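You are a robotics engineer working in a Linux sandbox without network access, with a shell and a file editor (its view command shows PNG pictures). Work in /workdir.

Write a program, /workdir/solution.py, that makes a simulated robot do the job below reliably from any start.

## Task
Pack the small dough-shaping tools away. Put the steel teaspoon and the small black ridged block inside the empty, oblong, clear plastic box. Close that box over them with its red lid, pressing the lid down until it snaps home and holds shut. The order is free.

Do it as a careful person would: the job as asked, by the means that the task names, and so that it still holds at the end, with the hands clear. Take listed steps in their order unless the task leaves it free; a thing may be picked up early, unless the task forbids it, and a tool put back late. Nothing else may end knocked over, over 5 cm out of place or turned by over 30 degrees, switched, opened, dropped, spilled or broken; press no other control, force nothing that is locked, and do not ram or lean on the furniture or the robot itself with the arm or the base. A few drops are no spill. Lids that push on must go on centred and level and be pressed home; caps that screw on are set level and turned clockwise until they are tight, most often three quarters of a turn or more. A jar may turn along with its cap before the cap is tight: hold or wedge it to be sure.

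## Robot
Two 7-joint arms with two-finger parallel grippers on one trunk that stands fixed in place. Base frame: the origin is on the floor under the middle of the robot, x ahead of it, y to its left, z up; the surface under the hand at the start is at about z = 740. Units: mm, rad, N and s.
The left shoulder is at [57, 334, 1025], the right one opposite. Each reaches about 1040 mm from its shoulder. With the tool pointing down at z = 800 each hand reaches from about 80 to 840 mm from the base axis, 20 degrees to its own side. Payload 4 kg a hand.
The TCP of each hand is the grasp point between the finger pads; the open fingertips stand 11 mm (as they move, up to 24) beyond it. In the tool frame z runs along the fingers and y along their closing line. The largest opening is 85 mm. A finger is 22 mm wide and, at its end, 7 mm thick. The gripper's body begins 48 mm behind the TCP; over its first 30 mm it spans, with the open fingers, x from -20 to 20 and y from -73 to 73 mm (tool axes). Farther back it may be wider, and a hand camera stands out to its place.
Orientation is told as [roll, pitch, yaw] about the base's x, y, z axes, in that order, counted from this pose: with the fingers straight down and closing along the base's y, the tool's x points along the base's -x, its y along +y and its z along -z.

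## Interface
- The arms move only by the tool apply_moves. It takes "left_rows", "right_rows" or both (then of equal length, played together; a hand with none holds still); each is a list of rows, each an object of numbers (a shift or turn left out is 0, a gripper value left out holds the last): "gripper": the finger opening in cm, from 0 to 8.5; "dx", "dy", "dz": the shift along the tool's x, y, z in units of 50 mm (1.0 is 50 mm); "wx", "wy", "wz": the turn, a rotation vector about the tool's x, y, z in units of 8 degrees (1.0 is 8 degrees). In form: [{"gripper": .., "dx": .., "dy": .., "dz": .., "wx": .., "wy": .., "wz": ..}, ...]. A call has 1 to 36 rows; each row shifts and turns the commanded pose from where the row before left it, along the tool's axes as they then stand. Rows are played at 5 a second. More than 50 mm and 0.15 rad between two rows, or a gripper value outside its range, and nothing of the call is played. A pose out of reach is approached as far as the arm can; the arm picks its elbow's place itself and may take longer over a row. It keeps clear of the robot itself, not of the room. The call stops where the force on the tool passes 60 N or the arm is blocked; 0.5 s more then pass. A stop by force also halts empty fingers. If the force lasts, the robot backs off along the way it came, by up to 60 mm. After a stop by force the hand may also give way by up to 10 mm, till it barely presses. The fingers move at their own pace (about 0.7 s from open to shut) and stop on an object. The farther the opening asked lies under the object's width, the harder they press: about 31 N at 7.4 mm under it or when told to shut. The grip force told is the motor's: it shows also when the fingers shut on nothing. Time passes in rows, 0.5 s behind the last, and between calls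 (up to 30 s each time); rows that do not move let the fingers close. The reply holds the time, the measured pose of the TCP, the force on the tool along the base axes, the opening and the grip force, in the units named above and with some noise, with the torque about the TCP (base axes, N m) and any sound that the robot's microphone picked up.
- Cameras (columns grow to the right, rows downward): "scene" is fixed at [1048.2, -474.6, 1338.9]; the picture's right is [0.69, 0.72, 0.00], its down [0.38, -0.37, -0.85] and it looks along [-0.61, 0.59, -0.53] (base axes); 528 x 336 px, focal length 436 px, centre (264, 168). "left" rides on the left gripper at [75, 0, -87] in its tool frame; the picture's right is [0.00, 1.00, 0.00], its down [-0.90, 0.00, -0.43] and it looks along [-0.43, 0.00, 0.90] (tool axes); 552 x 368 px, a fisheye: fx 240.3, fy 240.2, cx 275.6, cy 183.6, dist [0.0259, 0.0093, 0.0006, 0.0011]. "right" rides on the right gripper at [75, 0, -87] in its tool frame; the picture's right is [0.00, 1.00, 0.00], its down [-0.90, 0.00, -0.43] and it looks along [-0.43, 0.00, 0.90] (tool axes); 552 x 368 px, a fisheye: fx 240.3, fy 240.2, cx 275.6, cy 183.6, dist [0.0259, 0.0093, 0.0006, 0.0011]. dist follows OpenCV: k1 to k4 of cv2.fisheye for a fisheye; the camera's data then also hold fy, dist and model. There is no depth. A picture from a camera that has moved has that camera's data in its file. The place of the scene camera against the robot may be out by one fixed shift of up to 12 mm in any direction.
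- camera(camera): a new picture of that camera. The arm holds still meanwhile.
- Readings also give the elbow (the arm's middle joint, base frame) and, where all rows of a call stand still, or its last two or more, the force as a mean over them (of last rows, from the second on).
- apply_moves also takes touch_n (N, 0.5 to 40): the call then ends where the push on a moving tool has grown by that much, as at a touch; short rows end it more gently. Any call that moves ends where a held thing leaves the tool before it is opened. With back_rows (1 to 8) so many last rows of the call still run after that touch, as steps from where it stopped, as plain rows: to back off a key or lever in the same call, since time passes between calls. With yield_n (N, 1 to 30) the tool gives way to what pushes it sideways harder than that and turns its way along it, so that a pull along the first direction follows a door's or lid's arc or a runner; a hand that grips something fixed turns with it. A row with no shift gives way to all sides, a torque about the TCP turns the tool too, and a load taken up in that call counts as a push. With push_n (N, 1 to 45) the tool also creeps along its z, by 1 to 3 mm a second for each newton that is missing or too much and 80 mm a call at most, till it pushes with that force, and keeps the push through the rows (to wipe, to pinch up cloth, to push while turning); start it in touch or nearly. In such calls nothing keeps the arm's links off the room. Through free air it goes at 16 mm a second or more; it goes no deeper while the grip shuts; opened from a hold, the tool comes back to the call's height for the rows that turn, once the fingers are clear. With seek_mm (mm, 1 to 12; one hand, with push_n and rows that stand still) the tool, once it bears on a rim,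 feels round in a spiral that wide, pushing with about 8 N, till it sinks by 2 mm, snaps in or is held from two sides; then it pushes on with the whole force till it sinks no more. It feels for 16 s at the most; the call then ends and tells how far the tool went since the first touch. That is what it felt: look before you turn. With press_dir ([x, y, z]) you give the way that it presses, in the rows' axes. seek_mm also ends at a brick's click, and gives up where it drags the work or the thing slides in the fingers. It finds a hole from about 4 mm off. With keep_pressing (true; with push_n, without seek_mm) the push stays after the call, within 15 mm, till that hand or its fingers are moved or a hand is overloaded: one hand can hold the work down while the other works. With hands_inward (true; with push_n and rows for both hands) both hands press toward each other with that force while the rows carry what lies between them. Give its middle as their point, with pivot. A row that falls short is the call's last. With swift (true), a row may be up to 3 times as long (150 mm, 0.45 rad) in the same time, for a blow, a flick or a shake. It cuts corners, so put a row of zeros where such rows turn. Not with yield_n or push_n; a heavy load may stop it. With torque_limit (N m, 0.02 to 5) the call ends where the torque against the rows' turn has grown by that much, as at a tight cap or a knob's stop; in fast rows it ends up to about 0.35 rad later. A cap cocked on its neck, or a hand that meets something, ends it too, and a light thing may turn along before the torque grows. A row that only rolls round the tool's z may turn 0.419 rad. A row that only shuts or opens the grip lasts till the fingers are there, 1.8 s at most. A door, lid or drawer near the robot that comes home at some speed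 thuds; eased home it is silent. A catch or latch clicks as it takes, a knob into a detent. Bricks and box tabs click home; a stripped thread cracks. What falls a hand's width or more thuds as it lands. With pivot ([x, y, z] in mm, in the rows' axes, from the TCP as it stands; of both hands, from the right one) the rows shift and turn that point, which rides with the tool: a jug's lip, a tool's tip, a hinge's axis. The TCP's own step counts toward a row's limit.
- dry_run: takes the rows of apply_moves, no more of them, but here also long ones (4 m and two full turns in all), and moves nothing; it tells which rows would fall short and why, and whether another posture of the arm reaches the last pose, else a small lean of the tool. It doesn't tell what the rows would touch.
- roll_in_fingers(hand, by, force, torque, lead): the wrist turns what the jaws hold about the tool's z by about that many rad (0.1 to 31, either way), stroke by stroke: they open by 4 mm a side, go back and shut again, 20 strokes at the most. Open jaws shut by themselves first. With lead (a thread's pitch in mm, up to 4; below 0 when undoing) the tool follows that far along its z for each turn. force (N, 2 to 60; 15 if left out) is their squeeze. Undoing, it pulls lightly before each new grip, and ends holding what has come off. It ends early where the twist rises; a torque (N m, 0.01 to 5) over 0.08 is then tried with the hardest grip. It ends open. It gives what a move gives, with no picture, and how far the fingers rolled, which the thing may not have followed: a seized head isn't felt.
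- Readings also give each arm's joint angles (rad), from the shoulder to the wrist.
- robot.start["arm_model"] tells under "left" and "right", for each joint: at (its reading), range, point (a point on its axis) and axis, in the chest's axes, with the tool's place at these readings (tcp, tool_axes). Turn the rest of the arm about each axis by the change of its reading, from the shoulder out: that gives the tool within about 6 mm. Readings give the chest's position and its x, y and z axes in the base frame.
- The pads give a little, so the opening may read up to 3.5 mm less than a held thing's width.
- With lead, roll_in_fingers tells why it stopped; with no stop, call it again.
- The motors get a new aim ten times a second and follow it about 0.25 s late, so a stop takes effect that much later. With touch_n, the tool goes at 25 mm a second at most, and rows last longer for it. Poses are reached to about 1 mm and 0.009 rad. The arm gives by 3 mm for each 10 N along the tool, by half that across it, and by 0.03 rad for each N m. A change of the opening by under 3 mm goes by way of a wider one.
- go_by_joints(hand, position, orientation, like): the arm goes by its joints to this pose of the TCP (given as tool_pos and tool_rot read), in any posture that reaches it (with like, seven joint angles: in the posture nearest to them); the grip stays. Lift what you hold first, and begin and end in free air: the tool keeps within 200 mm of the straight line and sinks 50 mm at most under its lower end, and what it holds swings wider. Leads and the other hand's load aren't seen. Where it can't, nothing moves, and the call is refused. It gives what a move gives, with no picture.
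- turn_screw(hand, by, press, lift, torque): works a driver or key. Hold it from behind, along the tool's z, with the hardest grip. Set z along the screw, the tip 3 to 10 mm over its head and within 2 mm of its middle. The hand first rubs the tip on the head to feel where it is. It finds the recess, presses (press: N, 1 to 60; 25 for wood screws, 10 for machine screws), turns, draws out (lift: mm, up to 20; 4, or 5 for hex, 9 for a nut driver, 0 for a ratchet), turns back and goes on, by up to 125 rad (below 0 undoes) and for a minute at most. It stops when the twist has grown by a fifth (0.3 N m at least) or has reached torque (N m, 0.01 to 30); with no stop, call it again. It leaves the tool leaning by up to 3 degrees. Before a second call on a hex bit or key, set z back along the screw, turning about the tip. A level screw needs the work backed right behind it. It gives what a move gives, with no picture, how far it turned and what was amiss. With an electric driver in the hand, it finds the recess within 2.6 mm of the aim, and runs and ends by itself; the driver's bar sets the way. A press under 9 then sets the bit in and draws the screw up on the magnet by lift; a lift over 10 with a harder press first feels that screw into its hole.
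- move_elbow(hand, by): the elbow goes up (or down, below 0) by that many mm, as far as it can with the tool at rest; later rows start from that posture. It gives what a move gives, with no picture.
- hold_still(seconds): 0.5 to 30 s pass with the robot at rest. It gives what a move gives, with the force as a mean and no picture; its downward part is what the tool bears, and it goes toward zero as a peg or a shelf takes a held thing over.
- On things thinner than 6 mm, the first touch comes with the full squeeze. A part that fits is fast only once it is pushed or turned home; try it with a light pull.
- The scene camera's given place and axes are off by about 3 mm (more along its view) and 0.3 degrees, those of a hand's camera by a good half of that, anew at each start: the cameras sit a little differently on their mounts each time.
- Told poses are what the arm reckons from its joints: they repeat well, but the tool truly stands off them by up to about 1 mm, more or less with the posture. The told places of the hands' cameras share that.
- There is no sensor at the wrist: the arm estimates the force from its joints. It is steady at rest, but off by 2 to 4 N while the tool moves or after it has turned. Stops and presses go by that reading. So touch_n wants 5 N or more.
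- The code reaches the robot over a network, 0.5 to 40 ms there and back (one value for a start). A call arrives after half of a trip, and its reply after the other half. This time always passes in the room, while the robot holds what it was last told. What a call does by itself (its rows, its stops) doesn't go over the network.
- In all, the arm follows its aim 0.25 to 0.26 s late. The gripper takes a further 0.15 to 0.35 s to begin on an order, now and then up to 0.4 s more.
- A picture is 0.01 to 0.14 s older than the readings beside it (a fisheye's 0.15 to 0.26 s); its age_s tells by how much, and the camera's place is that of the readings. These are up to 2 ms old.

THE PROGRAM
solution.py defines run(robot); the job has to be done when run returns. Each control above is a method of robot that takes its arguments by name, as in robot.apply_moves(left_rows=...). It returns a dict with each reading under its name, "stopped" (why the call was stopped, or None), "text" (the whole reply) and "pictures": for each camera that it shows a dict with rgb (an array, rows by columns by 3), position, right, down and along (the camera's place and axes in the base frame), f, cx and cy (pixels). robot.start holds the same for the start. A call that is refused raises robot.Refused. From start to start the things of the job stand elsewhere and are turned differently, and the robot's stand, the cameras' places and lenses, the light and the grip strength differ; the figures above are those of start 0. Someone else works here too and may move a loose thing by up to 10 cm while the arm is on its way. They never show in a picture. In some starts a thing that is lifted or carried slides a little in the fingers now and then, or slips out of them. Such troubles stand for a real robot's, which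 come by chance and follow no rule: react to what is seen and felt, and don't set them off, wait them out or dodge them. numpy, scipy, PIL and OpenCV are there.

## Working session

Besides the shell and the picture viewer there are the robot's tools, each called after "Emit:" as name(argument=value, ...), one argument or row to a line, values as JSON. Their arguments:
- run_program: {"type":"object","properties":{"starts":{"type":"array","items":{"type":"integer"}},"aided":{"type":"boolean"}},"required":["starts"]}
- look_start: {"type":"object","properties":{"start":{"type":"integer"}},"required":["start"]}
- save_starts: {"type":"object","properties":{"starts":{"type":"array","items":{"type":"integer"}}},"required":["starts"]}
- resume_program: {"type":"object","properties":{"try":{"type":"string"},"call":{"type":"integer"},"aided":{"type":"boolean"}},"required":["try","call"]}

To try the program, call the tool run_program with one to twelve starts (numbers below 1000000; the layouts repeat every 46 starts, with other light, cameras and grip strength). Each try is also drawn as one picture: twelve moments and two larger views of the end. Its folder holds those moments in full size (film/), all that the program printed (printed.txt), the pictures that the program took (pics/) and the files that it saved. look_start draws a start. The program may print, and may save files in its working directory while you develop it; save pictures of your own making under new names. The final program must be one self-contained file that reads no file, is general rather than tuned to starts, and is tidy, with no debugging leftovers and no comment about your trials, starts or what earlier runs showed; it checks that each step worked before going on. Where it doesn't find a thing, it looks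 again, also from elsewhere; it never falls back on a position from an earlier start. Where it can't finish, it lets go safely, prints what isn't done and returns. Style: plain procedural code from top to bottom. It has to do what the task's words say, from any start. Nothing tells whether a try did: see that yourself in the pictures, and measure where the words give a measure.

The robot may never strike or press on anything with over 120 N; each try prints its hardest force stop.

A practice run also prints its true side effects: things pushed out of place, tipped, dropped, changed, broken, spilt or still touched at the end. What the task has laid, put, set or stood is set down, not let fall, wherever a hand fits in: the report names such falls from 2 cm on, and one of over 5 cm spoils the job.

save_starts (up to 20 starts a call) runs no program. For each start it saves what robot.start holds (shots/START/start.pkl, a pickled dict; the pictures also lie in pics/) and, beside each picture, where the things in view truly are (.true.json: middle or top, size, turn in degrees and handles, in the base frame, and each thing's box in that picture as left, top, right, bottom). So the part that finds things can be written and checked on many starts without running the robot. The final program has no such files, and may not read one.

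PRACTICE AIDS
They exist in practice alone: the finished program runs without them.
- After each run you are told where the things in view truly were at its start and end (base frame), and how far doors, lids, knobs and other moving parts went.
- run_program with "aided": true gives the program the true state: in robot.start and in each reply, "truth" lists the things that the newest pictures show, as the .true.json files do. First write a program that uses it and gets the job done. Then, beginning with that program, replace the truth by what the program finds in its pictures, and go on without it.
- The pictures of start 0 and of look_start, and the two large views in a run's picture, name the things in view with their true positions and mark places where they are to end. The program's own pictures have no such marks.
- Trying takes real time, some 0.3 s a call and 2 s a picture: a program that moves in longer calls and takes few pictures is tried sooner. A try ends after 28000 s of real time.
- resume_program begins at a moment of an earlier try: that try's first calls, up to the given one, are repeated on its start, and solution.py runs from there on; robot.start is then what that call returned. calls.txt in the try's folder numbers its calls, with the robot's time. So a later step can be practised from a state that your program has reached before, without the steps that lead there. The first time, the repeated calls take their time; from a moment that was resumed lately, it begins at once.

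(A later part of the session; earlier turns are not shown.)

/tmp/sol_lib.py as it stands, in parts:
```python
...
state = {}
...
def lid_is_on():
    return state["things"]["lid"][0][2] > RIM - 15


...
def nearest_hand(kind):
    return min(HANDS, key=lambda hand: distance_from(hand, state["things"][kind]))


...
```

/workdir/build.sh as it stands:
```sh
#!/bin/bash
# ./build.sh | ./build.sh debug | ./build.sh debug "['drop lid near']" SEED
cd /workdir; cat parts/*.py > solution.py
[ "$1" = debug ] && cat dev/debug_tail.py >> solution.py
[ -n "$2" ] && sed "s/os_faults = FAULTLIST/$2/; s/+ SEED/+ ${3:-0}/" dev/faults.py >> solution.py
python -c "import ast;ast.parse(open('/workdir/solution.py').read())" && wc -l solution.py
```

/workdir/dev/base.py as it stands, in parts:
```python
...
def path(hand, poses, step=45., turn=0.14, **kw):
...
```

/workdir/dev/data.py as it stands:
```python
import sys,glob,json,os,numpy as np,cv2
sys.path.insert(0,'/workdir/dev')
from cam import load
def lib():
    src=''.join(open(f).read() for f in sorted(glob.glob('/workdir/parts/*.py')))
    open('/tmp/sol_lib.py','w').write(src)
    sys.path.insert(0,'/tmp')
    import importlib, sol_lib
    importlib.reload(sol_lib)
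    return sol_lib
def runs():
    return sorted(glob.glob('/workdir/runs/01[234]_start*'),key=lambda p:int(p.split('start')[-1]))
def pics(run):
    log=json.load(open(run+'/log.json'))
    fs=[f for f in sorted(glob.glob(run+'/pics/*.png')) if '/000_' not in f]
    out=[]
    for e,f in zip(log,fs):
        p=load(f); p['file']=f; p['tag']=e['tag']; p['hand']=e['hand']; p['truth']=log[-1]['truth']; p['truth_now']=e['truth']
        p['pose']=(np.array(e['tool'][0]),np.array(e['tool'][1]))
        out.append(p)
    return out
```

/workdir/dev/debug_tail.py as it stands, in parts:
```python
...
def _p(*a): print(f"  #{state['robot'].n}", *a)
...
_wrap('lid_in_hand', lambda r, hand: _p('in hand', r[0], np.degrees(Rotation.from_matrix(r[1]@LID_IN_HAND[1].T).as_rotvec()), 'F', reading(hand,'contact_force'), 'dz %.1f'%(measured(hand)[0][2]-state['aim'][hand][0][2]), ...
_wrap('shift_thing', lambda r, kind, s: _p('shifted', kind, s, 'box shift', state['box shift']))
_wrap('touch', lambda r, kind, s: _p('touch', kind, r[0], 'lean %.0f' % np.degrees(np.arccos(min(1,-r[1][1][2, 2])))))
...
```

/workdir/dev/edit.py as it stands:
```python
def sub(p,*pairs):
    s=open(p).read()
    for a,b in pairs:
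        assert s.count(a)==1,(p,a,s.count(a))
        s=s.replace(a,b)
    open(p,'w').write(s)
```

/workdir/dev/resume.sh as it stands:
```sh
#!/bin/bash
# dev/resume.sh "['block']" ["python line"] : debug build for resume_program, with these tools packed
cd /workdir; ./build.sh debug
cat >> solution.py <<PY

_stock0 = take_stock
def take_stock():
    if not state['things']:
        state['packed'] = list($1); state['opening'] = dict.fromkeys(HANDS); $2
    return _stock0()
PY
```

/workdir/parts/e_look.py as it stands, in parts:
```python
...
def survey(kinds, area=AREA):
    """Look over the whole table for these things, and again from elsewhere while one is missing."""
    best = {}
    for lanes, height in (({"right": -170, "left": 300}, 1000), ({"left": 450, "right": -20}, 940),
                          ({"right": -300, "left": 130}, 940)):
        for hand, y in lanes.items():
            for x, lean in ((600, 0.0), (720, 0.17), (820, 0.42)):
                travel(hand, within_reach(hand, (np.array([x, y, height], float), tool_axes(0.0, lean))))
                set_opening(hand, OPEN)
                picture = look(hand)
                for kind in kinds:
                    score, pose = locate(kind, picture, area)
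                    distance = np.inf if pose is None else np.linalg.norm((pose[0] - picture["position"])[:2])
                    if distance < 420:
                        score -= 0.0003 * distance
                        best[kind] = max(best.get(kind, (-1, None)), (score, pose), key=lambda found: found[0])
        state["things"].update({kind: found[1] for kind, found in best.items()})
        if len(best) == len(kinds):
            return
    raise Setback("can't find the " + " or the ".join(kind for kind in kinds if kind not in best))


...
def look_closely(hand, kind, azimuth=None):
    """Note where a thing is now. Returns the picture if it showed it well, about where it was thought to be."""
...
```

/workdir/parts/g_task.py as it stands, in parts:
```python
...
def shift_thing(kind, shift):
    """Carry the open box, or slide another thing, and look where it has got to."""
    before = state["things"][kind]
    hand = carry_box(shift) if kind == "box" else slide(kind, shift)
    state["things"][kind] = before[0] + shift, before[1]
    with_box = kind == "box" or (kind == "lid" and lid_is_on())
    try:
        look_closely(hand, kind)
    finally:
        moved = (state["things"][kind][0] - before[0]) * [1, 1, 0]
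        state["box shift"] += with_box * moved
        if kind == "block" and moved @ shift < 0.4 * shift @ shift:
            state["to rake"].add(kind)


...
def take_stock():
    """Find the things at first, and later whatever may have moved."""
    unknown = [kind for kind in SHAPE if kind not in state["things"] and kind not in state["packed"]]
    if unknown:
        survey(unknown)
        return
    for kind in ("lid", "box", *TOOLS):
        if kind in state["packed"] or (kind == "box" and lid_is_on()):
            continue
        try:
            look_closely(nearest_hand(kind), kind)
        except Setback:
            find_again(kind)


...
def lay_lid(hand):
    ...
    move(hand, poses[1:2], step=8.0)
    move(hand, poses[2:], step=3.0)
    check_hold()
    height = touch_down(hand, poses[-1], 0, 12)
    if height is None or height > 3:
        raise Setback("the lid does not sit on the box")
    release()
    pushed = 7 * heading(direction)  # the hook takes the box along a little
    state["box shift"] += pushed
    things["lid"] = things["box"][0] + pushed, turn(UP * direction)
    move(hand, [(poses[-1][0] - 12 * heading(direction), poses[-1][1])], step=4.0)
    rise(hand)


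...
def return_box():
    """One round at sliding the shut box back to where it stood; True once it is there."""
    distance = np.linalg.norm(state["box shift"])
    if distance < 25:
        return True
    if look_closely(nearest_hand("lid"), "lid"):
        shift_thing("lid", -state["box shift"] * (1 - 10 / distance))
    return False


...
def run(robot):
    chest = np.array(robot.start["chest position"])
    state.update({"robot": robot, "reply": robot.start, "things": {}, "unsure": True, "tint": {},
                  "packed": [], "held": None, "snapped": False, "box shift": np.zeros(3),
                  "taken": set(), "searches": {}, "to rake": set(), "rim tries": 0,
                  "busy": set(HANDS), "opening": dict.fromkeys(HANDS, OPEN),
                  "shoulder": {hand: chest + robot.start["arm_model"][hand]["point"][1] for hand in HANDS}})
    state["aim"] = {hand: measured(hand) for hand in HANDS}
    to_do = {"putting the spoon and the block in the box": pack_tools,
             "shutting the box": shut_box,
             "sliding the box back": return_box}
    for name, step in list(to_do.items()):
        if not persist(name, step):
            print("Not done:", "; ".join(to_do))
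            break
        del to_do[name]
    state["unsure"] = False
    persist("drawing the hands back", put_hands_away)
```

Emit:
run_program(
  starts=[3,9,10,25,29,33,35,36,11,13,34,82],
  aided=true,
)

```text
start 3: the program ran to its end; ended at 110 s after 53 calls; force stops 0; side effects: none; picture: runs/064_start3/film.png
truly, at the start (base frame, mm): teaspoon middle [965.0, 156.0, 747.0], turned 156.0 degrees; food box top [803.0, 85.0, 744.0], turned -66.0 degrees; small ridged block middle [929.0, -10.0, 746.0], turned -98.0 degrees; food box middle [803.0, 85.0, 770.0], turned -66.0 degrees; lid middle [730.0, -170.0, 753.0], turned -90.0 degrees
truly, at the end (base frame, mm): teaspoon middle [803.0, 85.0, 751.0], turned 113.0 degrees; food box top [803.0, 85.0, 744.0], turned -66.0 degrees; small ridged block middle [929.0, -10.0, 746.0], turned -98.0 degrees; food box middle [803.0, 85.0, 770.0], turned -66.0 degrees; lid middle [730.0, -170.0, 753.0], turned -90.0 degrees; small piece of dough middle [1081.0, 50.0, 749.0]; salt bag middle [1037.0, 295.0, 756.0], turned -62.0 degrees; salt bag middle [1019.0, 392.0, 756.0], turned -80.0 degrees
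PINCH lean 9 believed box at [804.4  84.8 801. ] yaw 113 err [ 1.4 -0.2] -0.5 truez 770.0 tilt 0
PINCH locate 0.46 box at [802.2  83.9 801. ] yaw 113 err [-0.8 -1.1] -0.6 truez 770.0 tilt 0
PINCH fit 0.55 box at [802.2  83.9 800.9] yaw 113 err [-0.8 -1.1] -0.6 truez 770.0 tilt 0 apart 2.4

start 9: the program ran to its end; ended at 56 s after 23 calls; force stops 0; side effects: none; picture: runs/064_start9/film.png
truly, at the start (base frame, mm): teaspoon middle [747.0, 172.0, 747.0], turned 57.0 degrees; food box top [891.0, -56.0, 744.0], turned 41.0 degrees; small ridged block middle [936.0, 228.0, 746.0], turned 147.0 degrees; food box middle [891.0, -56.0, 770.0], turned 41.0 degrees
truly, at the end (base frame, mm): teaspoon middle [747.0, 172.0, 747.0], turned 57.0 degrees; food box top [891.0, -56.0, 744.0], turned 41.0 degrees; small ridged block middle [936.0, 228.0, 746.0], turned 147.0 degrees; food box middle [891.0, -56.0, 770.0], turned 41.0 degrees; lid middle [780.0, -270.0, 753.0], turned -90.0 degrees; small piece of dough middle [1131.0, -50.0, 749.0]; salt bag middle [1087.0, 195.0, 756.0], turned -62.0 degrees; steel tray middle [1175.0, -295.0, 761.0], turned -91.0 degrees; salt bag middle [1069.0, 292.0, 756.0], turned -80.0 degrees
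PINCH lean 28 believed box at [891.6 -57.3 801. ] yaw 41 err [ 0.6 -1.3] -0.4 truez 770.0 tilt 0
PINCH locate 0.48 box at [889.3 -57.8 801. ] yaw 41 err [-1.7 -1.8] -0.2 truez 770.0 tilt 0
PINCH fit 0.57 box at [889.3 -57.8 797.9] yaw 41 err [-1.7 -1.8] -0.2 truez 770.0 tilt 0 apart 2.6

start 10: the program ran to its end; ended at 50 s after 22 calls; force stops 0; side effects: none; picture: runs/064_start10/film.png
truly, at the start (base frame, mm): teaspoon middle [669.0, 198.0, 747.0], turned 27.0 degrees; food box top [880.0, 148.0, 744.0], turned 8.0 degrees; small ridged block middle [702.0, 350.0, 746.0], turned -21.0 degrees; food box middle [880.0, 148.0, 770.0], turned 8.0 degrees; lid middle [730.0, -170.0, 753.0], turned -90.0 degrees
truly, at the end (base frame, mm): teaspoon middle [669.0, 198.0, 747.0], turned 27.0 degrees; food box top [880.0, 148.0, 744.0], turned 8.0 degrees; small ridged block middle [702.0, 350.0, 746.0], turned -21.0 degrees; food box middle [880.0, 148.0, 770.0], turned 8.0 degrees; salt bag middle [1037.0, 295.0, 756.0], turned -62.0 degrees; salt bag middle [1019.0, 392.0, 756.0], turned -80.0 degrees; small piece of dough middle [1081.0, 50.0, 749.0]; clear plastic tub middle [1139.0, 354.0, 770.0], turned -90.0 degrees; lid middle [730.0, -170.0, 753.0], turned -90.0 degrees; sugar bag middle [1016.0, 542.0, 766.0], turned -70.0 degrees; red plastic tray middle [1224.0, 61.0, 759.0], turned -91.0 degrees
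PINCH lean 18 believed box at [881.2 149.7 801. ] yaw 8 err [1.2 1.7] 0.1 truez 770.0 tilt 0
PINCH locate 0.67 box at [879.2 149.5 801. ] yaw 8 err [-0.8  1.5] -0.2 truez 770.0 tilt 0
PINCH fit 0.47 box at [879.3 149.6 801.7] yaw 8 err [-0.7  1.6] -0.1 truez 770.0 tilt 0 apart 2.1

start 25: the program ran to its end; ended at 51 s after 22 calls; force stops 0; side effects: none; picture: runs/064_start25/film.png
truly, at the start (base frame, mm): teaspoon middle [679.0, 318.0, 747.0], turned -65.0 degrees; food box top [899.0, 42.0, 744.0], turned -9.0 degrees; small ridged block middle [789.0, 342.0, 746.0], turned 123.0 degrees; food box middle [899.0, 42.0, 770.0], turned -9.0 degrees; lid middle [680.0, -170.0, 753.0], turned -90.0 degrees
truly, at the end (base frame, mm): teaspoon middle [679.0, 318.0, 747.0], turned -65.0 degrees; food box top [898.0, 119.0, 744.0], turned -10.0 degrees; small ridged block middle [789.0, 342.0, 746.0], turned 123.0 degrees; food box middle [898.0, 119.0, 770.0], turned -10.0 degrees; small piece of dough middle [1031.0, 50.0, 749.0]; lid middle [680.0, -170.0, 753.0], turned -90.0 degrees; steel tray middle [1075.0, -195.0, 761.0], turned -91.0 degrees; salt bag middle [987.0, 295.0, 756.0], turned -62.0 degrees; batch of dough middle [1177.0, 63.0, 767.0]; red plastic tray middle [1174.0, 61.0, 759.0], turned -91.0 degrees; dough ring middle [1197.0, -123.0, 749.0]; dough ring middle [1197.0, -182.0, 749.0]; salt bag middle [969.0, 392.0, 756.0], turned -80.0 degrees; glass bowl middle [1190.0, 254.0, 768.0], turned -90.0 degrees; clear plastic tub middle [1089.0, 354.0, 770.0], turned -90.0 degrees
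PINCH lean 28 believed box at [899.9  44.  801. ] yaw 171 err [  1.9 -75. ] 1.0 truez 770.0 tilt 0
PINCH locate 0.08 box None (true [898.0, 119.0, 770.0])
PINCH fit 0.13 box at [901.8  37.2 798.8] yaw 170 err [  3.8 -81.8] -0.0 truez 770.0 tilt 0 apart 8.0

start 29: the program ran to its end; ended at 55 s after 23 calls; force stops 0; side effects: none; picture: runs/064_start29/film.png
truly, at the start (base frame, mm): teaspoon middle [736.0, 141.0, 747.0], turned -51.0 degrees; food box top [866.0, -52.0, 744.0], turned 179.0 degrees; small ridged block middle [849.0, 108.0, 746.0], turned 42.0 degrees; food box middle [866.0, -52.0, 770.0], turned 179.0 degrees
truly, at the end (base frame, mm): teaspoon middle [736.0, 141.0, 747.0], turned -51.0 degrees; food box top [866.0, -52.0, 744.0], turned 179.0 degrees; small ridged block middle [849.0, 108.0, 746.0], turned 42.0 degrees; food box middle [866.0, -52.0, 770.0], turned 179.0 degrees; lid middle [730.0, -270.0, 753.0], turned -90.0 degrees; small piece of dough middle [1081.0, -50.0, 749.0]; salt bag middle [1037.0, 195.0, 756.0], turned -62.0 degrees; steel tray middle [1125.0, -295.0, 761.0], turned -91.0 degrees; batch of dough middle [1227.0, -37.0, 767.0]; red plastic tray middle [1223.0, -39.0, 759.0], turned -91.0 degrees; salt bag middle [1019.0, 292.0, 756.0], turned -80.0 degrees
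PINCH lean 18 believed box at [866.  -48.6 801. ] yaw -1 err [-0.   3.4] -0.2 truez 770.0 tilt 0
PINCH locate 0.47 box at [865.2 -49.5 801. ] yaw -1 err [-0.8  2.5] 0.4 truez 770.0 tilt 0
PINCH fit 0.55 box at [865.2 -49.5 799.3] yaw -1 err [-0.8  2.5] 0.4 truez 770.0 tilt 0 apart 1.7

start 33: the program ran to its end; ended at 49 s after 22 calls; force stops 0; side effects: none; picture: runs/064_start33/film.png
truly, at the start (base frame, mm): teaspoon middle [759.0, 276.0, 747.0], turned 73.0 degrees; food box top [978.0, 70.0, 744.0], turned -42.0 degrees; small ridged block middle [698.0, 366.0, 746.0], turned -88.0 degrees; food box middle [978.0, 70.0, 770.0], turned -42.0 degrees
truly, at the end (base frame, mm): teaspoon middle [759.0, 276.0, 747.0], turned 73.0 degrees; food box top [978.0, 70.0, 744.0], turned -42.0 degrees; small ridged block middle [698.0, 366.0, 746.0], turned -88.0 degrees; food box middle [978.0, 70.0, 770.0], turned -42.0 degrees; small piece of dough middle [1131.0, 50.0, 749.0]; lid middle [780.0, -170.0, 753.0], turned -90.0 degrees; salt bag middle [1087.0, 295.0, 756.0], turned -62.0 degrees; salt bag middle [1069.0, 392.0, 756.0], turned -80.0 degrees; batch of dough middle [1277.0, 63.0, 767.0]; red plastic tray middle [1274.0, 61.0, 759.0], turned -91.0 degrees; steel tray middle [1175.0, -195.0, 761.0], turned -91.0 degrees; clear plastic tub middle [1189.0, 354.0, 770.0], turned -90.0 degrees; glass bowl middle [1290.0, 254.0, 768.0], turned -90.0 degrees; dough ring middle [1297.0, -123.0, 749.0]
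PINCH lean 46 believed box at [980.7  71.7 801. ] yaw 138 err [2.7 1.7] 0.5 truez 770.0 tilt 0
PINCH locate 0.26 box at [981.8  69.3 801. ] yaw 139 err [ 3.8 -0.7] 0.7 truez 770.0 tilt 0
PINCH fit 0.58 box at [981.8  69.3 797.9] yaw 139 err [ 3.8 -0.7] 0.7 truez 770.0 tilt 0 apart 2.8

start 35: the program ran to its end; ended at 49 s after 22 calls; force stops 0; side effects: none; picture: runs/064_start35/film.png
truly, at the start (base frame, mm): teaspoon middle [730.0, 266.0, 747.0], turned -2.0 degrees; food box top [914.0, 150.0, 744.0], turned 1.0 degrees; small ridged block middle [802.0, 478.0, 746.0], turned 157.0 degrees; food box middle [914.0, 150.0, 770.0], turned 1.0 degrees
truly, at the end (base frame, mm): teaspoon middle [730.0, 266.0, 747.0], turned -2.0 degrees; food box top [914.0, 150.0, 744.0], turned 1.0 degrees; small ridged block middle [802.0, 478.0, 746.0], turned 157.0 degrees; food box middle [914.0, 150.0, 770.0], turned 1.0 degrees; salt bag middle [1037.0, 295.0, 756.0], turned -62.0 degrees; salt bag middle [1019.0, 392.0, 756.0], turned -80.0 degrees; small piece of dough middle [1081.0, 50.0, 749.0]; clear plastic tub middle [1139.0, 354.0, 770.0], turned -90.0 degrees; glass bowl middle [1240.0, 254.0, 768.0], turned -90.0 degrees; batch of dough middle [1227.0, 63.0, 767.0]; red plastic tray middle [1224.0, 61.0, 759.0], turned -91.0 degrees; egg middle [1164.0, 443.0, 765.0], turned 78.0 degrees; egg middle [1139.0, 477.0, 784.0], turned 95.0 degrees; lid middle [730.0, -170.0, 753.0], turned -90.0 degrees; sugar bag middle [1016.0, 542.0, 766.0], turned -70.0 degrees; egg tub middle [1166.0, 476.0, 768.0], turned -90.0 degrees
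PINCH lean 28 believed box at [911.5 151.6 801. ] yaw 2 err [-2.5  1.6] 0.9 truez 770.0 tilt 0
PINCH locate 0.20 box None (true [914.0, 150.0, 770.0])
PINCH fit 0.47 box at [911.3 149.8 795. ] yaw 1 err [-2.7 -0.2] -0.3 truez 770.0 tilt 0 apart 2.9

start 36: the program ran to its end; ended at 53 s after 23 calls; force stops 0; side effects: none; picture: runs/064_start36/film.png
truly, at the start (base frame, mm): teaspoon middle [651.0, 337.0, 747.0], turned -17.0 degrees; food box top [865.0, -25.0, 744.0], turned 24.0 degrees; small ridged block middle [766.0, 265.0, 746.0], turned -86.0 degrees; food box middle [865.0, -25.0, 770.0], turned 24.0 degrees; lid middle [730.0, -220.0, 753.0], turned -90.0 degrees
truly, at the end (base frame, mm): teaspoon middle [651.0, 337.0, 747.0], turned -17.0 degrees; food box top [865.0, -25.0, 744.0], turned 24.0 degrees; small ridged block middle [766.0, 265.0, 746.0], turned -86.0 degrees; food box middle [865.0, -25.0, 770.0], turned 24.0 degrees; small piece of dough middle [1081.0, 0.0, 749.0]; lid middle [730.0, -220.0, 753.0], turned -90.0 degrees; salt bag middle [1037.0, 245.0, 756.0], turned -62.0 degrees; steel tray middle [1125.0, -245.0, 761.0], turned -91.0 degrees; salt bag middle [1019.0, 342.0, 756.0], turned -80.0 degrees; batch of dough middle [1227.0, 13.0, 767.0]; red plastic tray middle [1224.0, 11.0, 759.0], turned -91.0 degrees; clear plastic tub middle [1139.0, 304.0, 770.0], turned -90.0 degrees
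PINCH lean 28 believed box at [864.3 -25.3 801. ] yaw 25 err [-0.7 -0.3] 0.9 truez 770.0 tilt 0
PINCH locate 0.43 box at [878.3 -18.1 801. ] yaw 25 err [13.3  6.9] 0.5 truez 770.0 tilt 0
PINCH fit 0.47 box at [863.3 -24.8 797.6] yaw 25 err [-1.7  0.2] 0.5 truez 770.0 tilt 0 apart 1.5

start 11: the program ran to its end; ended at 108 s after 59 calls; force stops 0; side effects: none; picture: runs/064_start11/film.png
truly, at the start (base frame, mm): teaspoon middle [765.0, 337.0, 747.0], turned 101.0 degrees; food box top [721.0, -46.0, 744.0], turned -68.0 degrees; small ridged block middle [864.0, 223.0, 746.0], turned -116.0 degrees; food box middle [721.0, -46.0, 770.0], turned -68.0 degrees; lid middle [780.0, -270.0, 753.0], turned -90.0 degrees
truly, at the end (base frame, mm): teaspoon middle [721.0, -47.0, 757.0], turned 112.0 degrees; food box top [721.0, -47.0, 744.0], turned -68.0 degrees; small ridged block middle [731.0, -48.0, 750.0], turned -68.0 degrees; food box middle [721.0, -47.0, 770.0], turned -68.0 degrees; lid middle [780.0, -270.0, 753.0], turned -90.0 degrees
PINCH lean 0 believed box at [722.6 -47.1 801. ] yaw 112 err [ 1.6 -0.1] -0.1 truez 770.0 tilt 0
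PINCH locate 0.41 box at [721.6 -46.9 801. ] yaw 112 err [0.6 0.1] -0.3 truez 770.0 tilt 0
PINCH fit 0.58 box at [721.6 -46.9 798. ] yaw 112 err [0.6 0.1] -0.2 truez 770.0 tilt 0 apart 1.2

start 13: the program ran to its end; ended at 114 s after 54 calls; force stops 0; side effects: none; picture: runs/064_start13/film.png
truly, at the start (base frame, mm): teaspoon middle [703.0, 439.0, 747.0], turned 2.0 degrees; food box top [751.0, -13.0, 744.0], turned 58.0 degrees; small ridged block middle [1005.0, 64.0, 746.0], turned -8.0 degrees; food box middle [751.0, -13.0, 770.0], turned 58.0 degrees; lid middle [730.0, -220.0, 753.0], turned -90.0 degrees
truly, at the end (base frame, mm): teaspoon middle [703.0, 439.0, 747.0], turned 2.0 degrees; food box top [751.0, -13.0, 744.0], turned 58.0 degrees; small ridged block middle [760.0, -16.0, 750.0], turned 58.0 degrees; food box middle [751.0, -13.0, 770.0], turned 58.0 degrees; lid middle [730.0, -220.0, 753.0], turned -90.0 degrees; small piece of dough middle [1081.0, 0.0, 749.0]
PINCH lean 0 believed box at [752.7 -10.7 801. ] yaw 58 err [1.7 2.3] -0.1 truez 770.0 tilt 0
PINCH locate 0.55 box at [745.8 -10.8 801. ] yaw 55 err [-5.2  2.2] -2.9 truez 770.0 tilt 0
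PINCH fit 0.33 box at [745.9 -10.8 799.2] yaw 55 err [-5.1  2.2] -3.0 truez 770.0 tilt 0 apart 9.3

start 34: the program ran to its end; ended at 150 s after 84 calls; force stops 0; side effects: none; picture: runs/064_start34/film.png
truly, at the start (base frame, mm): teaspoon middle [871.0, 259.0, 747.0], turned -145.0 degrees; food box top [807.0, 56.0, 744.0], turned 59.0 degrees; small ridged block middle [738.0, 395.0, 746.0], turned 164.0 degrees; food box middle [807.0, 56.0, 770.0], turned 59.0 degrees
truly, at the end (base frame, mm): teaspoon middle [871.0, 259.0, 747.0], turned -145.0 degrees; food box top [807.0, 56.0, 744.0], turned 59.0 degrees; small ridged block middle [814.0, 54.0, 750.0], turned 60.0 degrees; food box middle [807.0, 56.0, 770.0], turned 59.0 degrees; lid middle [780.0, -220.0, 753.0], turned -90.0 degrees; small piece of dough middle [1131.0, 0.0, 749.0]; salt bag middle [1087.0, 245.0, 756.0], turned -62.0 degrees
#23 t=53.4 left stop=row 11 (left hand): the held thing left the tool [] F=[1.1, -0.9, -0.6] w=0.0
While putting the spoon and the block in the box: the left hand stopped short: stopped in row 11 (left hand): the held thing left the tool; the commanded pose is now the measured one
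While putting the spoon and the block in the box: the block is not in the grip, which reads 0.0 mm
PINCH lean 18 believed box at [806.2  57.2 801. ] yaw 59 err [-0.8  1.2] 0.1 truez 770.0 tilt 0
PINCH locate 0.53 box at [806.4  54.4 801. ] yaw 59 err [-0.6 -1.6] -0.3 truez 770.0 tilt 0
PINCH fit 0.62 box at [806.4  54.4 799.1] yaw 59 err [-0.6 -1.6] -0.3 truez 770.0 tilt 0 apart 3.1

start 82: the program ran to its end; ended at 139 s after 73 calls; force stops 0; side effects: food box was pushed out of place; picture: runs/064_start82/film.png
truly, at the start (base frame, mm): teaspoon middle [651.0, 337.0, 747.0], turned -17.0 degrees; food box top [865.0, -25.0, 744.0], turned 24.0 degrees; small ridged block middle [766.0, 265.0, 746.0], turned -86.0 degrees; food box middle [865.0, -25.0, 770.0], turned 24.0 degrees
truly, at the end (base frame, mm): teaspoon middle [829.0, -69.0, 751.0], turned 30.0 degrees; food box top [832.0, -74.0, 744.0], turned 24.0 degrees; small ridged block middle [766.0, 265.0, 746.0], turned -86.0 degrees; food box middle [832.0, -74.0, 770.0], turned 24.0 degrees; lid middle [730.0, -220.0, 753.0], turned -90.0 degrees; small piece of dough middle [1081.0, 0.0, 749.0]; salt bag middle [1037.0, 245.0, 756.0], turned -62.0 degrees; steel tray middle [1126.0, -244.0, 761.0], turned -91.0 degrees; batch of dough middle [1227.0, 13.0, 767.0]; red plastic tray middle [1223.0, 11.0, 759.0], turned -91.0 degrees; salt bag middle [1019.0, 343.0, 756.0], turned -80.0 degrees
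While putting the spoon and the block in the box: the fingers landed on the box
PINCH lean 18 believed box at [832.4 -72.9 801. ] yaw 24 err [0.4 1.1] -0.1 truez 770.0 tilt 0
PINCH locate 0.34 box at [861.8 -59.6 801. ] yaw 24 err [29.8 14.4] -0.2 truez 770.0 tilt 0
PINCH fit 0.53 box at [830.9 -73.3 797.1] yaw 24 err [-1.1  0.7] -0.1 truez 770.0 tilt 0 apart 1.6
```

```bash
cd /workdir && cat runs/064_start82/trace.txt | cut -c1-220; cat runs/064_start82/calls.txt | sed -n 15,45p | cut -c1-200; ls runs/064_start82 runs/064_start82/film; cat dev/evalset.py | head -50
```

```text
  #15 survey block at [764.6 266.1 747. ] yaw 90 err [-1.4  1.1] -4.3 truez 746.0 tilt 0
  #15 survey spoon at [646.8 340.  747. ] yaw -16 err [-4.2  3. ] 0.9 truez 747.0 tilt 0
  #15 survey lid at [ 731.6 -218.3  753. ] yaw -90 err [1.6 1.7] -0.1 truez 753.0 tilt 3
  #15 survey box at [866.6 -25.  801. ] yaw 24 err [1.6 0. ] 0.4 truez 770.0 tilt 0
  #15 edge 552.0
  #15 rearrange ['spoon', 'block'] ('box', array([-150.,   90.,    0.]))
  #18 spot box at [865.4 -23.2 801. ] yaw 25 err [0.4 1.8] 0.6 truez 770.0 tilt 0
  #18 rearrange ['spoon', 'block'] ('box', array([-150.,   90.,    0.]))
      #22 t=58.3 right stop=row 6 (right hand): TOUCH [] F=[-0.5, 0.4, 0.5] w=35.2
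  #22 touch_down 14.719914795331306 z 818.0 w 35.2
While putting the spoon and the block in the box: the fingers landed on the box
  #26 spot lid at [ 730.2 -219.4  753. ] yaw -90 err [0.2 0.6] -0.2 truez 753.0 tilt 3
  #28 spot box at [828.2 -74.5 801. ] yaw 23 err [1.2 1.5] -0.1 truez 770.0 tilt 0
  #31 spot block at [762.7 265.9 747. ] yaw 95 err [-3.3  0.9] 1.0 truez 746.0 tilt 0
  #33 spot spoon at [649.4 337.9 747. ] yaw -17 err [-1.6  0.9] -0.5 truez 747.0 tilt 0
  #33 rearrange ['spoon', 'block'] ('spoon', array([   0., -315.,    0.]))
  #35 spot spoon at [648.2 338.4 747. ] yaw -17 err [-2.8  1.4] -0.5 truez 747.0 tilt 0
  #35 rearrange ['spoon', 'block'] ('spoon', array([   0., -315.,    0.]))
      #39 t=83.9 left stop=row 7 (left hand): TOUCH [] F=[0.5, -0.4, 0.0] w=0.0
  #39 touch_down 3.2636479149832667 z 770.5 w 0.0
  #39 touch spoon left lean 0
  #46 spot spoon at [646.3  26.5 747. ] yaw -18 err [-1.7  1.5] -1.6 truez 747.0 tilt 18
  #46 shifted spoon [   0. -315.    0.] box shift [0. 0. 0.]
  #46 plan spoon ('right', 0.35, 0, 0)
  #49 spot spoon at [648.4  26.1 747. ] yaw -18 err [0.4 1.1] -1.7 truez 747.0 tilt 18
  #53 touch_down None z 770.3 w 36.0
  #54 grip right spoon 6.7
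  #57 spot box at [838.8 -71.5 801. ] yaw 23 err [11.8  4.5] -0.2 truez 770.0 tilt 0
  #60 touch_down None z 787.4 w 3.2
  #61 released [array([830.2, -74.2, 787.7])]
  #65 spot box at [832.5 -72.7 801. ] yaw 24 err [0.5 1.3] -0.1 truez 770.0 tilt 0
  #65 spot spoon None (true [829.0, -69.0, 751.0])
  #65 in box spoon True
  #65 rim breaks 0.09 at 9
  #65 rearrange ['block'] ('box', array([-135.,  105.,    0.]))
  #67 spot box at [832.4 -72.9 801. ] yaw 24 err [0.4 1.1] -0.1 truez 770.0 tilt 0
  #67 rearrange ['block'] ('box', array([-135.,  105.,    0.]))
  #71 touch_down None z 802.2 w 35.2
PINCH lean 18 believed box at [832.4 -72.9 801. ] yaw 24 err [0.4 1.1] -0.1 truez 770.0 tilt 0
PINCH locate 0.34 box at [861.8 -59.6 801. ] yaw 24 err [29.8 14.4] -0.2 truez 770.0 tilt 0
PINCH fit 0.53 box at [830.9 -73.3 797.1] yaw 24 err [-1.1  0.7] -0.1 truez 770.0 tilt 0 apart 1.6
15 41.6 s camera
16 47.8 s apply_moves
17 51.0 s apply_moves
18 51.0 s camera
19 54.0 s apply_moves
20 55.4 s apply_moves
21 56.6 s apply_moves
22 58.3 s apply_moves
23 59.8 s apply_moves
24 62.1 s apply_moves
25 63.6 s apply_moves
26 63.6 s camera
27 66.2 s apply_moves
28 66.2 s camera
29 70.4 s apply_moves
30 73.3 s apply_moves
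31 73.3 s camera
32 75.5 s apply_moves
33 75.5 s camera
34 77.2 s apply_moves
35 77.2 s camera
36 79.1 s apply_moves
37 80.8 s apply_moves
38 81.9 s apply_moves
39 83.9 s apply_moves
40 84.8 s apply_moves
41 92.5 s apply_moves
42 93.8 s apply_moves
43 95.4 s apply_moves
44 97.1 s apply_moves
45 98.8 s apply_moves
runs/064_start82:
calls.txt
film
film.png
log.json
pics
printed.txt
solution.py
trace.txt

runs/064_start82/film:
00_0s.png
01_13s.png
02_26s.png
03_38s.png
04_54s.png
05_66s.png
06_73s.png
07_85s.png
08_99s.png
09_112s.png
10_126s.png
11_139s.png
import sys; sys.path.insert(0,'/workdir/dev')
from data import *
from scipy.spatial.transform import Rotation
N={'block':'small ridged block','spoon':'teaspoon','lid':'lid','box':'food box'}
def load_run(L,run):
    log=json.load(open(run+'/log.json')); L.state['tint']={}
    fs=[f for f in sorted(glob.glob(run+'/pics/*.png'),key=lambda f:int(os.path.basename(f).split('_')[0])) if '/000_' not in f]
    for e,f in zip(log,fs):
        if 'tool' in e: pose=(np.array(e['tool'][0]),np.array(e['tool'][1])); w=85; held=None
        else: pose=(np.array(e['pos']),Rotation.from_euler('xyz',e['rot']).as_matrix()@L.TOOL_DOWN); w=e['width']; held=e['held']
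        if isinstance(held,str): continue
        p=L.prepare(e['hand'],load(f),pose,w); p['whole']=p['clear'].copy()
        if held: L.cover(p,L.BULK[held[0]],L.compose(pose,(np.array(held[1]),np.array(held[2]))))
        T=dict(log[-1]['truth']) if 'tool' in e else {}
        T.update(e['truth'])
        p.update(file=f,pose=pose,held=held,truth={k:T[n] for k,n in N.items() if n in T},tag=e.get('tag'),n=e.get('n'),hand=e['hand'],things=e.get('things'),run=os.path.basename(run))
        yield p
def all_runs(pat='0*'):
    return [r for r in sorted(glob.glob(f'/workdir/runs/{pat}_start*')) if os.path.exists(r+'/log.json') and int(os.path.basename(r)[:3])>=12 and os.path.basename(r)[:3] not in ('015','016','017')]
```

View /workdir/runs/064_start82/film.png

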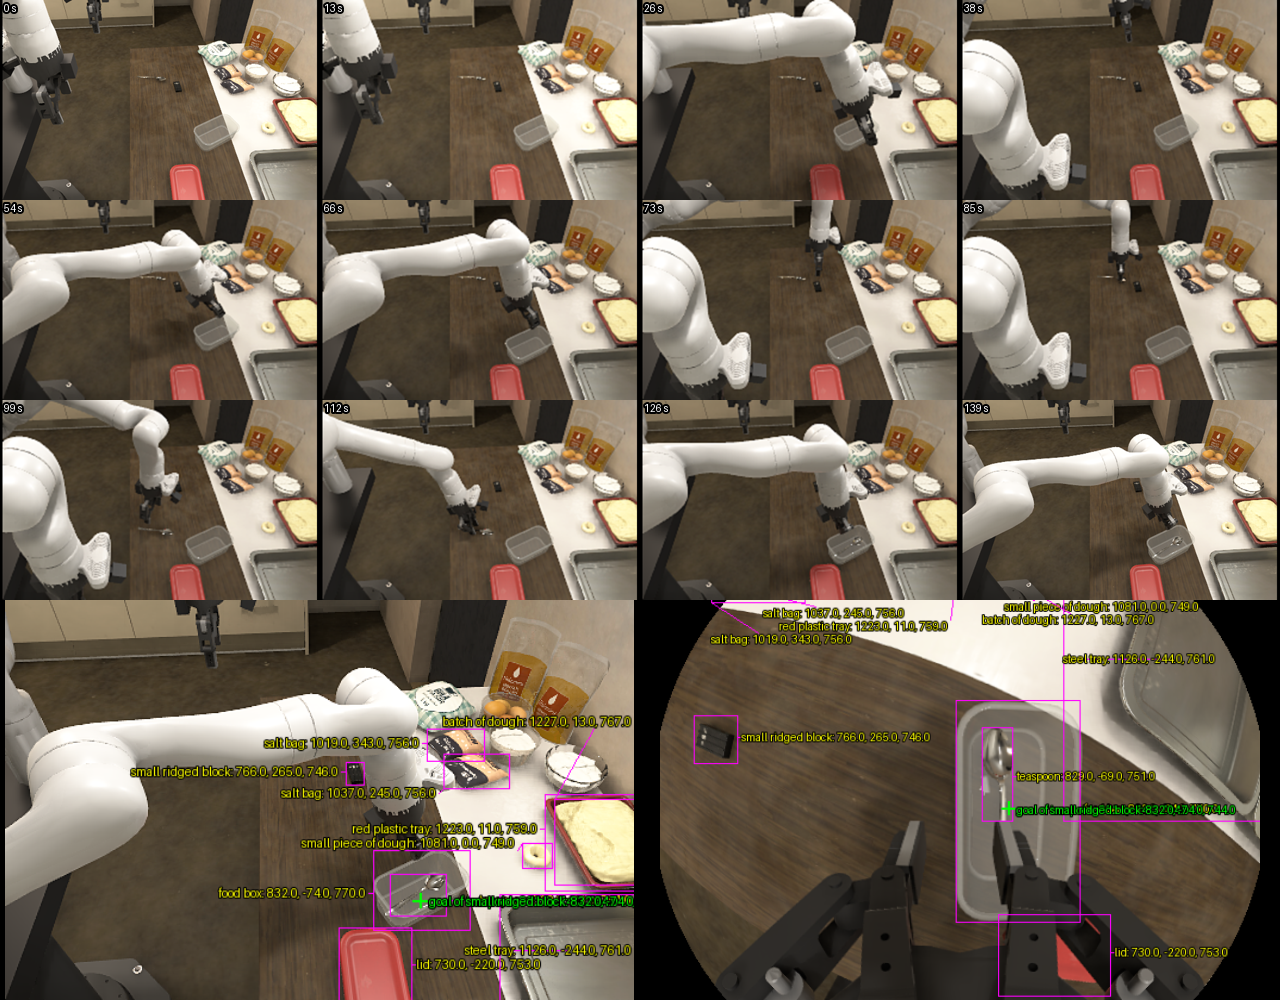

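```bash
cd /workdir
cat > /tmp/e.py <<'PY'
import sys; sys.path.insert(0,'/workdir/dev')
from edit import sub
sub('/workdir/parts/g_task.py',
('''    with_box = kind == "box" or (kind == "lid" and lid_is_on())
    try:
        look_closely(hand, kind)
    finally:
        moved = (state["things"][kind][0] - before[0]) * [1, 1, 0]
        state["box shift"] += with_box * moved
        if kind == "block" and moved @ shift < 0.4 * shift @ shift:
            state["to rake"].add(kind)
''','''    try:
        look_closely(hand, kind)
    finally:
        if kind == "block" and (state["things"][kind][0] - before[0]) @ shift < 0.4 * shift @ shift:
            state["to rake"].add(kind)
'''),
('''    if unknown:
        survey(unknown)
        return
''','''    if unknown:
        survey(unknown)
        return
'''),
('''    state["box shift"] += pushed
''',''),
('''    distance = np.linalg.norm(state["box shift"])
    if distance < 25:
        return True
    if look_closely(nearest_hand("lid"), "lid"):
        shift_thing("lid", -state["box shift"] * (1 - 10 / distance))
    return False
''','''    if not look_closely(nearest_hand("lid"), "lid"):
        return False
    way_back = (state["first seen"]["box"][0] - state["things"]["lid"][0]) * [1, 1, 0]
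    distance = np.linalg.norm(way_back)
    if distance >= 25:
        shift_thing("lid", way_back * (1 - 10 / distance))
    return distance < 25
'''),
('''"snapped": False, "box shift": np.zeros(3),''','''"snapped": False, "first seen": {},'''))
sub('/workdir/parts/e_look.py',
('''        if len(best) == len(kinds):
            return
''','''        state["first seen"] = state["things"] | state["first seen"]
        if len(best) == len(kinds):
            return
'''))
sub('/workdir/dev/debug_tail.py', ("_p('shifted', kind, s, 'box shift', state['box shift'])", "_p('shifted', kind, s)"))
PY
python /tmp/e.py; python --version; dev/resume.sh "[]" "state['first seen']['box'] = (np.array([899., 42, 801]), np.eye(3))"
```

```text
Python 3.13.15
1468 solution.py
```

Emit:
resume_program(
  try="runs/064_start25",
  call=22,
  aided=true,
)

```text
start 25: the program ran to its end; ended at 276 s after 135 calls; force stops 0; side effects: none; picture: runs/065_start25/film.png
truly, at the start (base frame, mm): teaspoon middle [679.0, 318.0, 747.0], turned -65.0 degrees; food box top [899.0, 42.0, 744.0], turned -9.0 degrees; small ridged block middle [789.0, 342.0, 746.0], turned 123.0 degrees; food box middle [899.0, 42.0, 770.0], turned -9.0 degrees; lid middle [680.0, -170.0, 753.0], turned -90.0 degrees
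truly, at the end (base frame, mm): food box top [887.0, 44.0, 744.0], turned -10.0 degrees; small ridged block middle [889.0, 41.0, 750.0], turned -9.0 degrees; food box middle [887.0, 44.0, 770.0], turned -10.0 degrees
END clock 275.9 calls 135 cpu 26
```

```bash
cd /workdir; dev/resume.sh "[]" "state['first seen']['box'] = (np.array([866., -25, 801]), turn(UP*0.42))"; sed -n 20,26p runs/058_start82/calls.txt
```

```text
1468 solution.py
20 57.0 s apply_moves
21 58.1 s apply_moves
22 60.1 s apply_moves
23 61.4 s apply_moves
24 62.7 s apply_moves
25 64.2 s apply_moves
26 66.7 s apply_moves
```

Emit:
resume_program(
  try="runs/064_start82",
  call=23,
  aided=true,
)

```text
start 82: the program ran to its end; ended at 528 s after 272 calls; force stops 0; side effects: none; picture: runs/066_start82/film.png
truly, at the start (base frame, mm): teaspoon middle [651.0, 337.0, 747.0], turned -17.0 degrees; food box top [865.0, -25.0, 744.0], turned 24.0 degrees; small ridged block middle [766.0, 265.0, 746.0], turned -86.0 degrees; food box middle [865.0, -25.0, 770.0], turned 24.0 degrees
truly, at the end (base frame, mm): teaspoon middle [857.0, -23.0, 751.0], turned 22.0 degrees; small ridged block middle [858.0, -40.0, 756.0], turned -165.0 degrees; food box middle [858.0, -24.0, 770.0], turned 24.0 degrees
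While putting the spoon and the block in the box: the box is out of reach
While putting the spoon and the block in the box: the box is out of reach
While putting the spoon and the block in the box: the box is out of reach
While putting the spoon and the block in the box: the box is out of reach
#147 t=314.4 right stop=row 11 (right hand): the held thing left the tool [] F=[-0.3, -1.3, -1.9] w=0.0
While putting the spoon and the block in the box: the right hand stopped short: stopped in row 11 (right hand): the held thing left the tool; the commanded pose is now the measured one
END clock 528.2 calls 272 cpu 39
```

Emit:
resume_program(
  try="runs/058_start82",
  call=25,
  aided=true,
)

```text
start 82: the program ran to its end; ended at 267 s after 123 calls; force stops 0; side effects: none; picture: runs/067_start82/film.png
truly, at the start (base frame, mm): teaspoon middle [651.0, 337.0, 747.0], turned -17.0 degrees; food box top [865.0, -25.0, 744.0], turned 24.0 degrees; small ridged block middle [766.0, 265.0, 746.0], turned -86.0 degrees; food box middle [865.0, -25.0, 770.0], turned 24.0 degrees
truly, at the end (base frame, mm): teaspoon middle [863.0, -18.0, 760.0], turned -5.0 degrees; food box middle [861.0, -18.0, 770.0], turned -2.0 degrees
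END clock 266.8 calls 123 cpu 26
```

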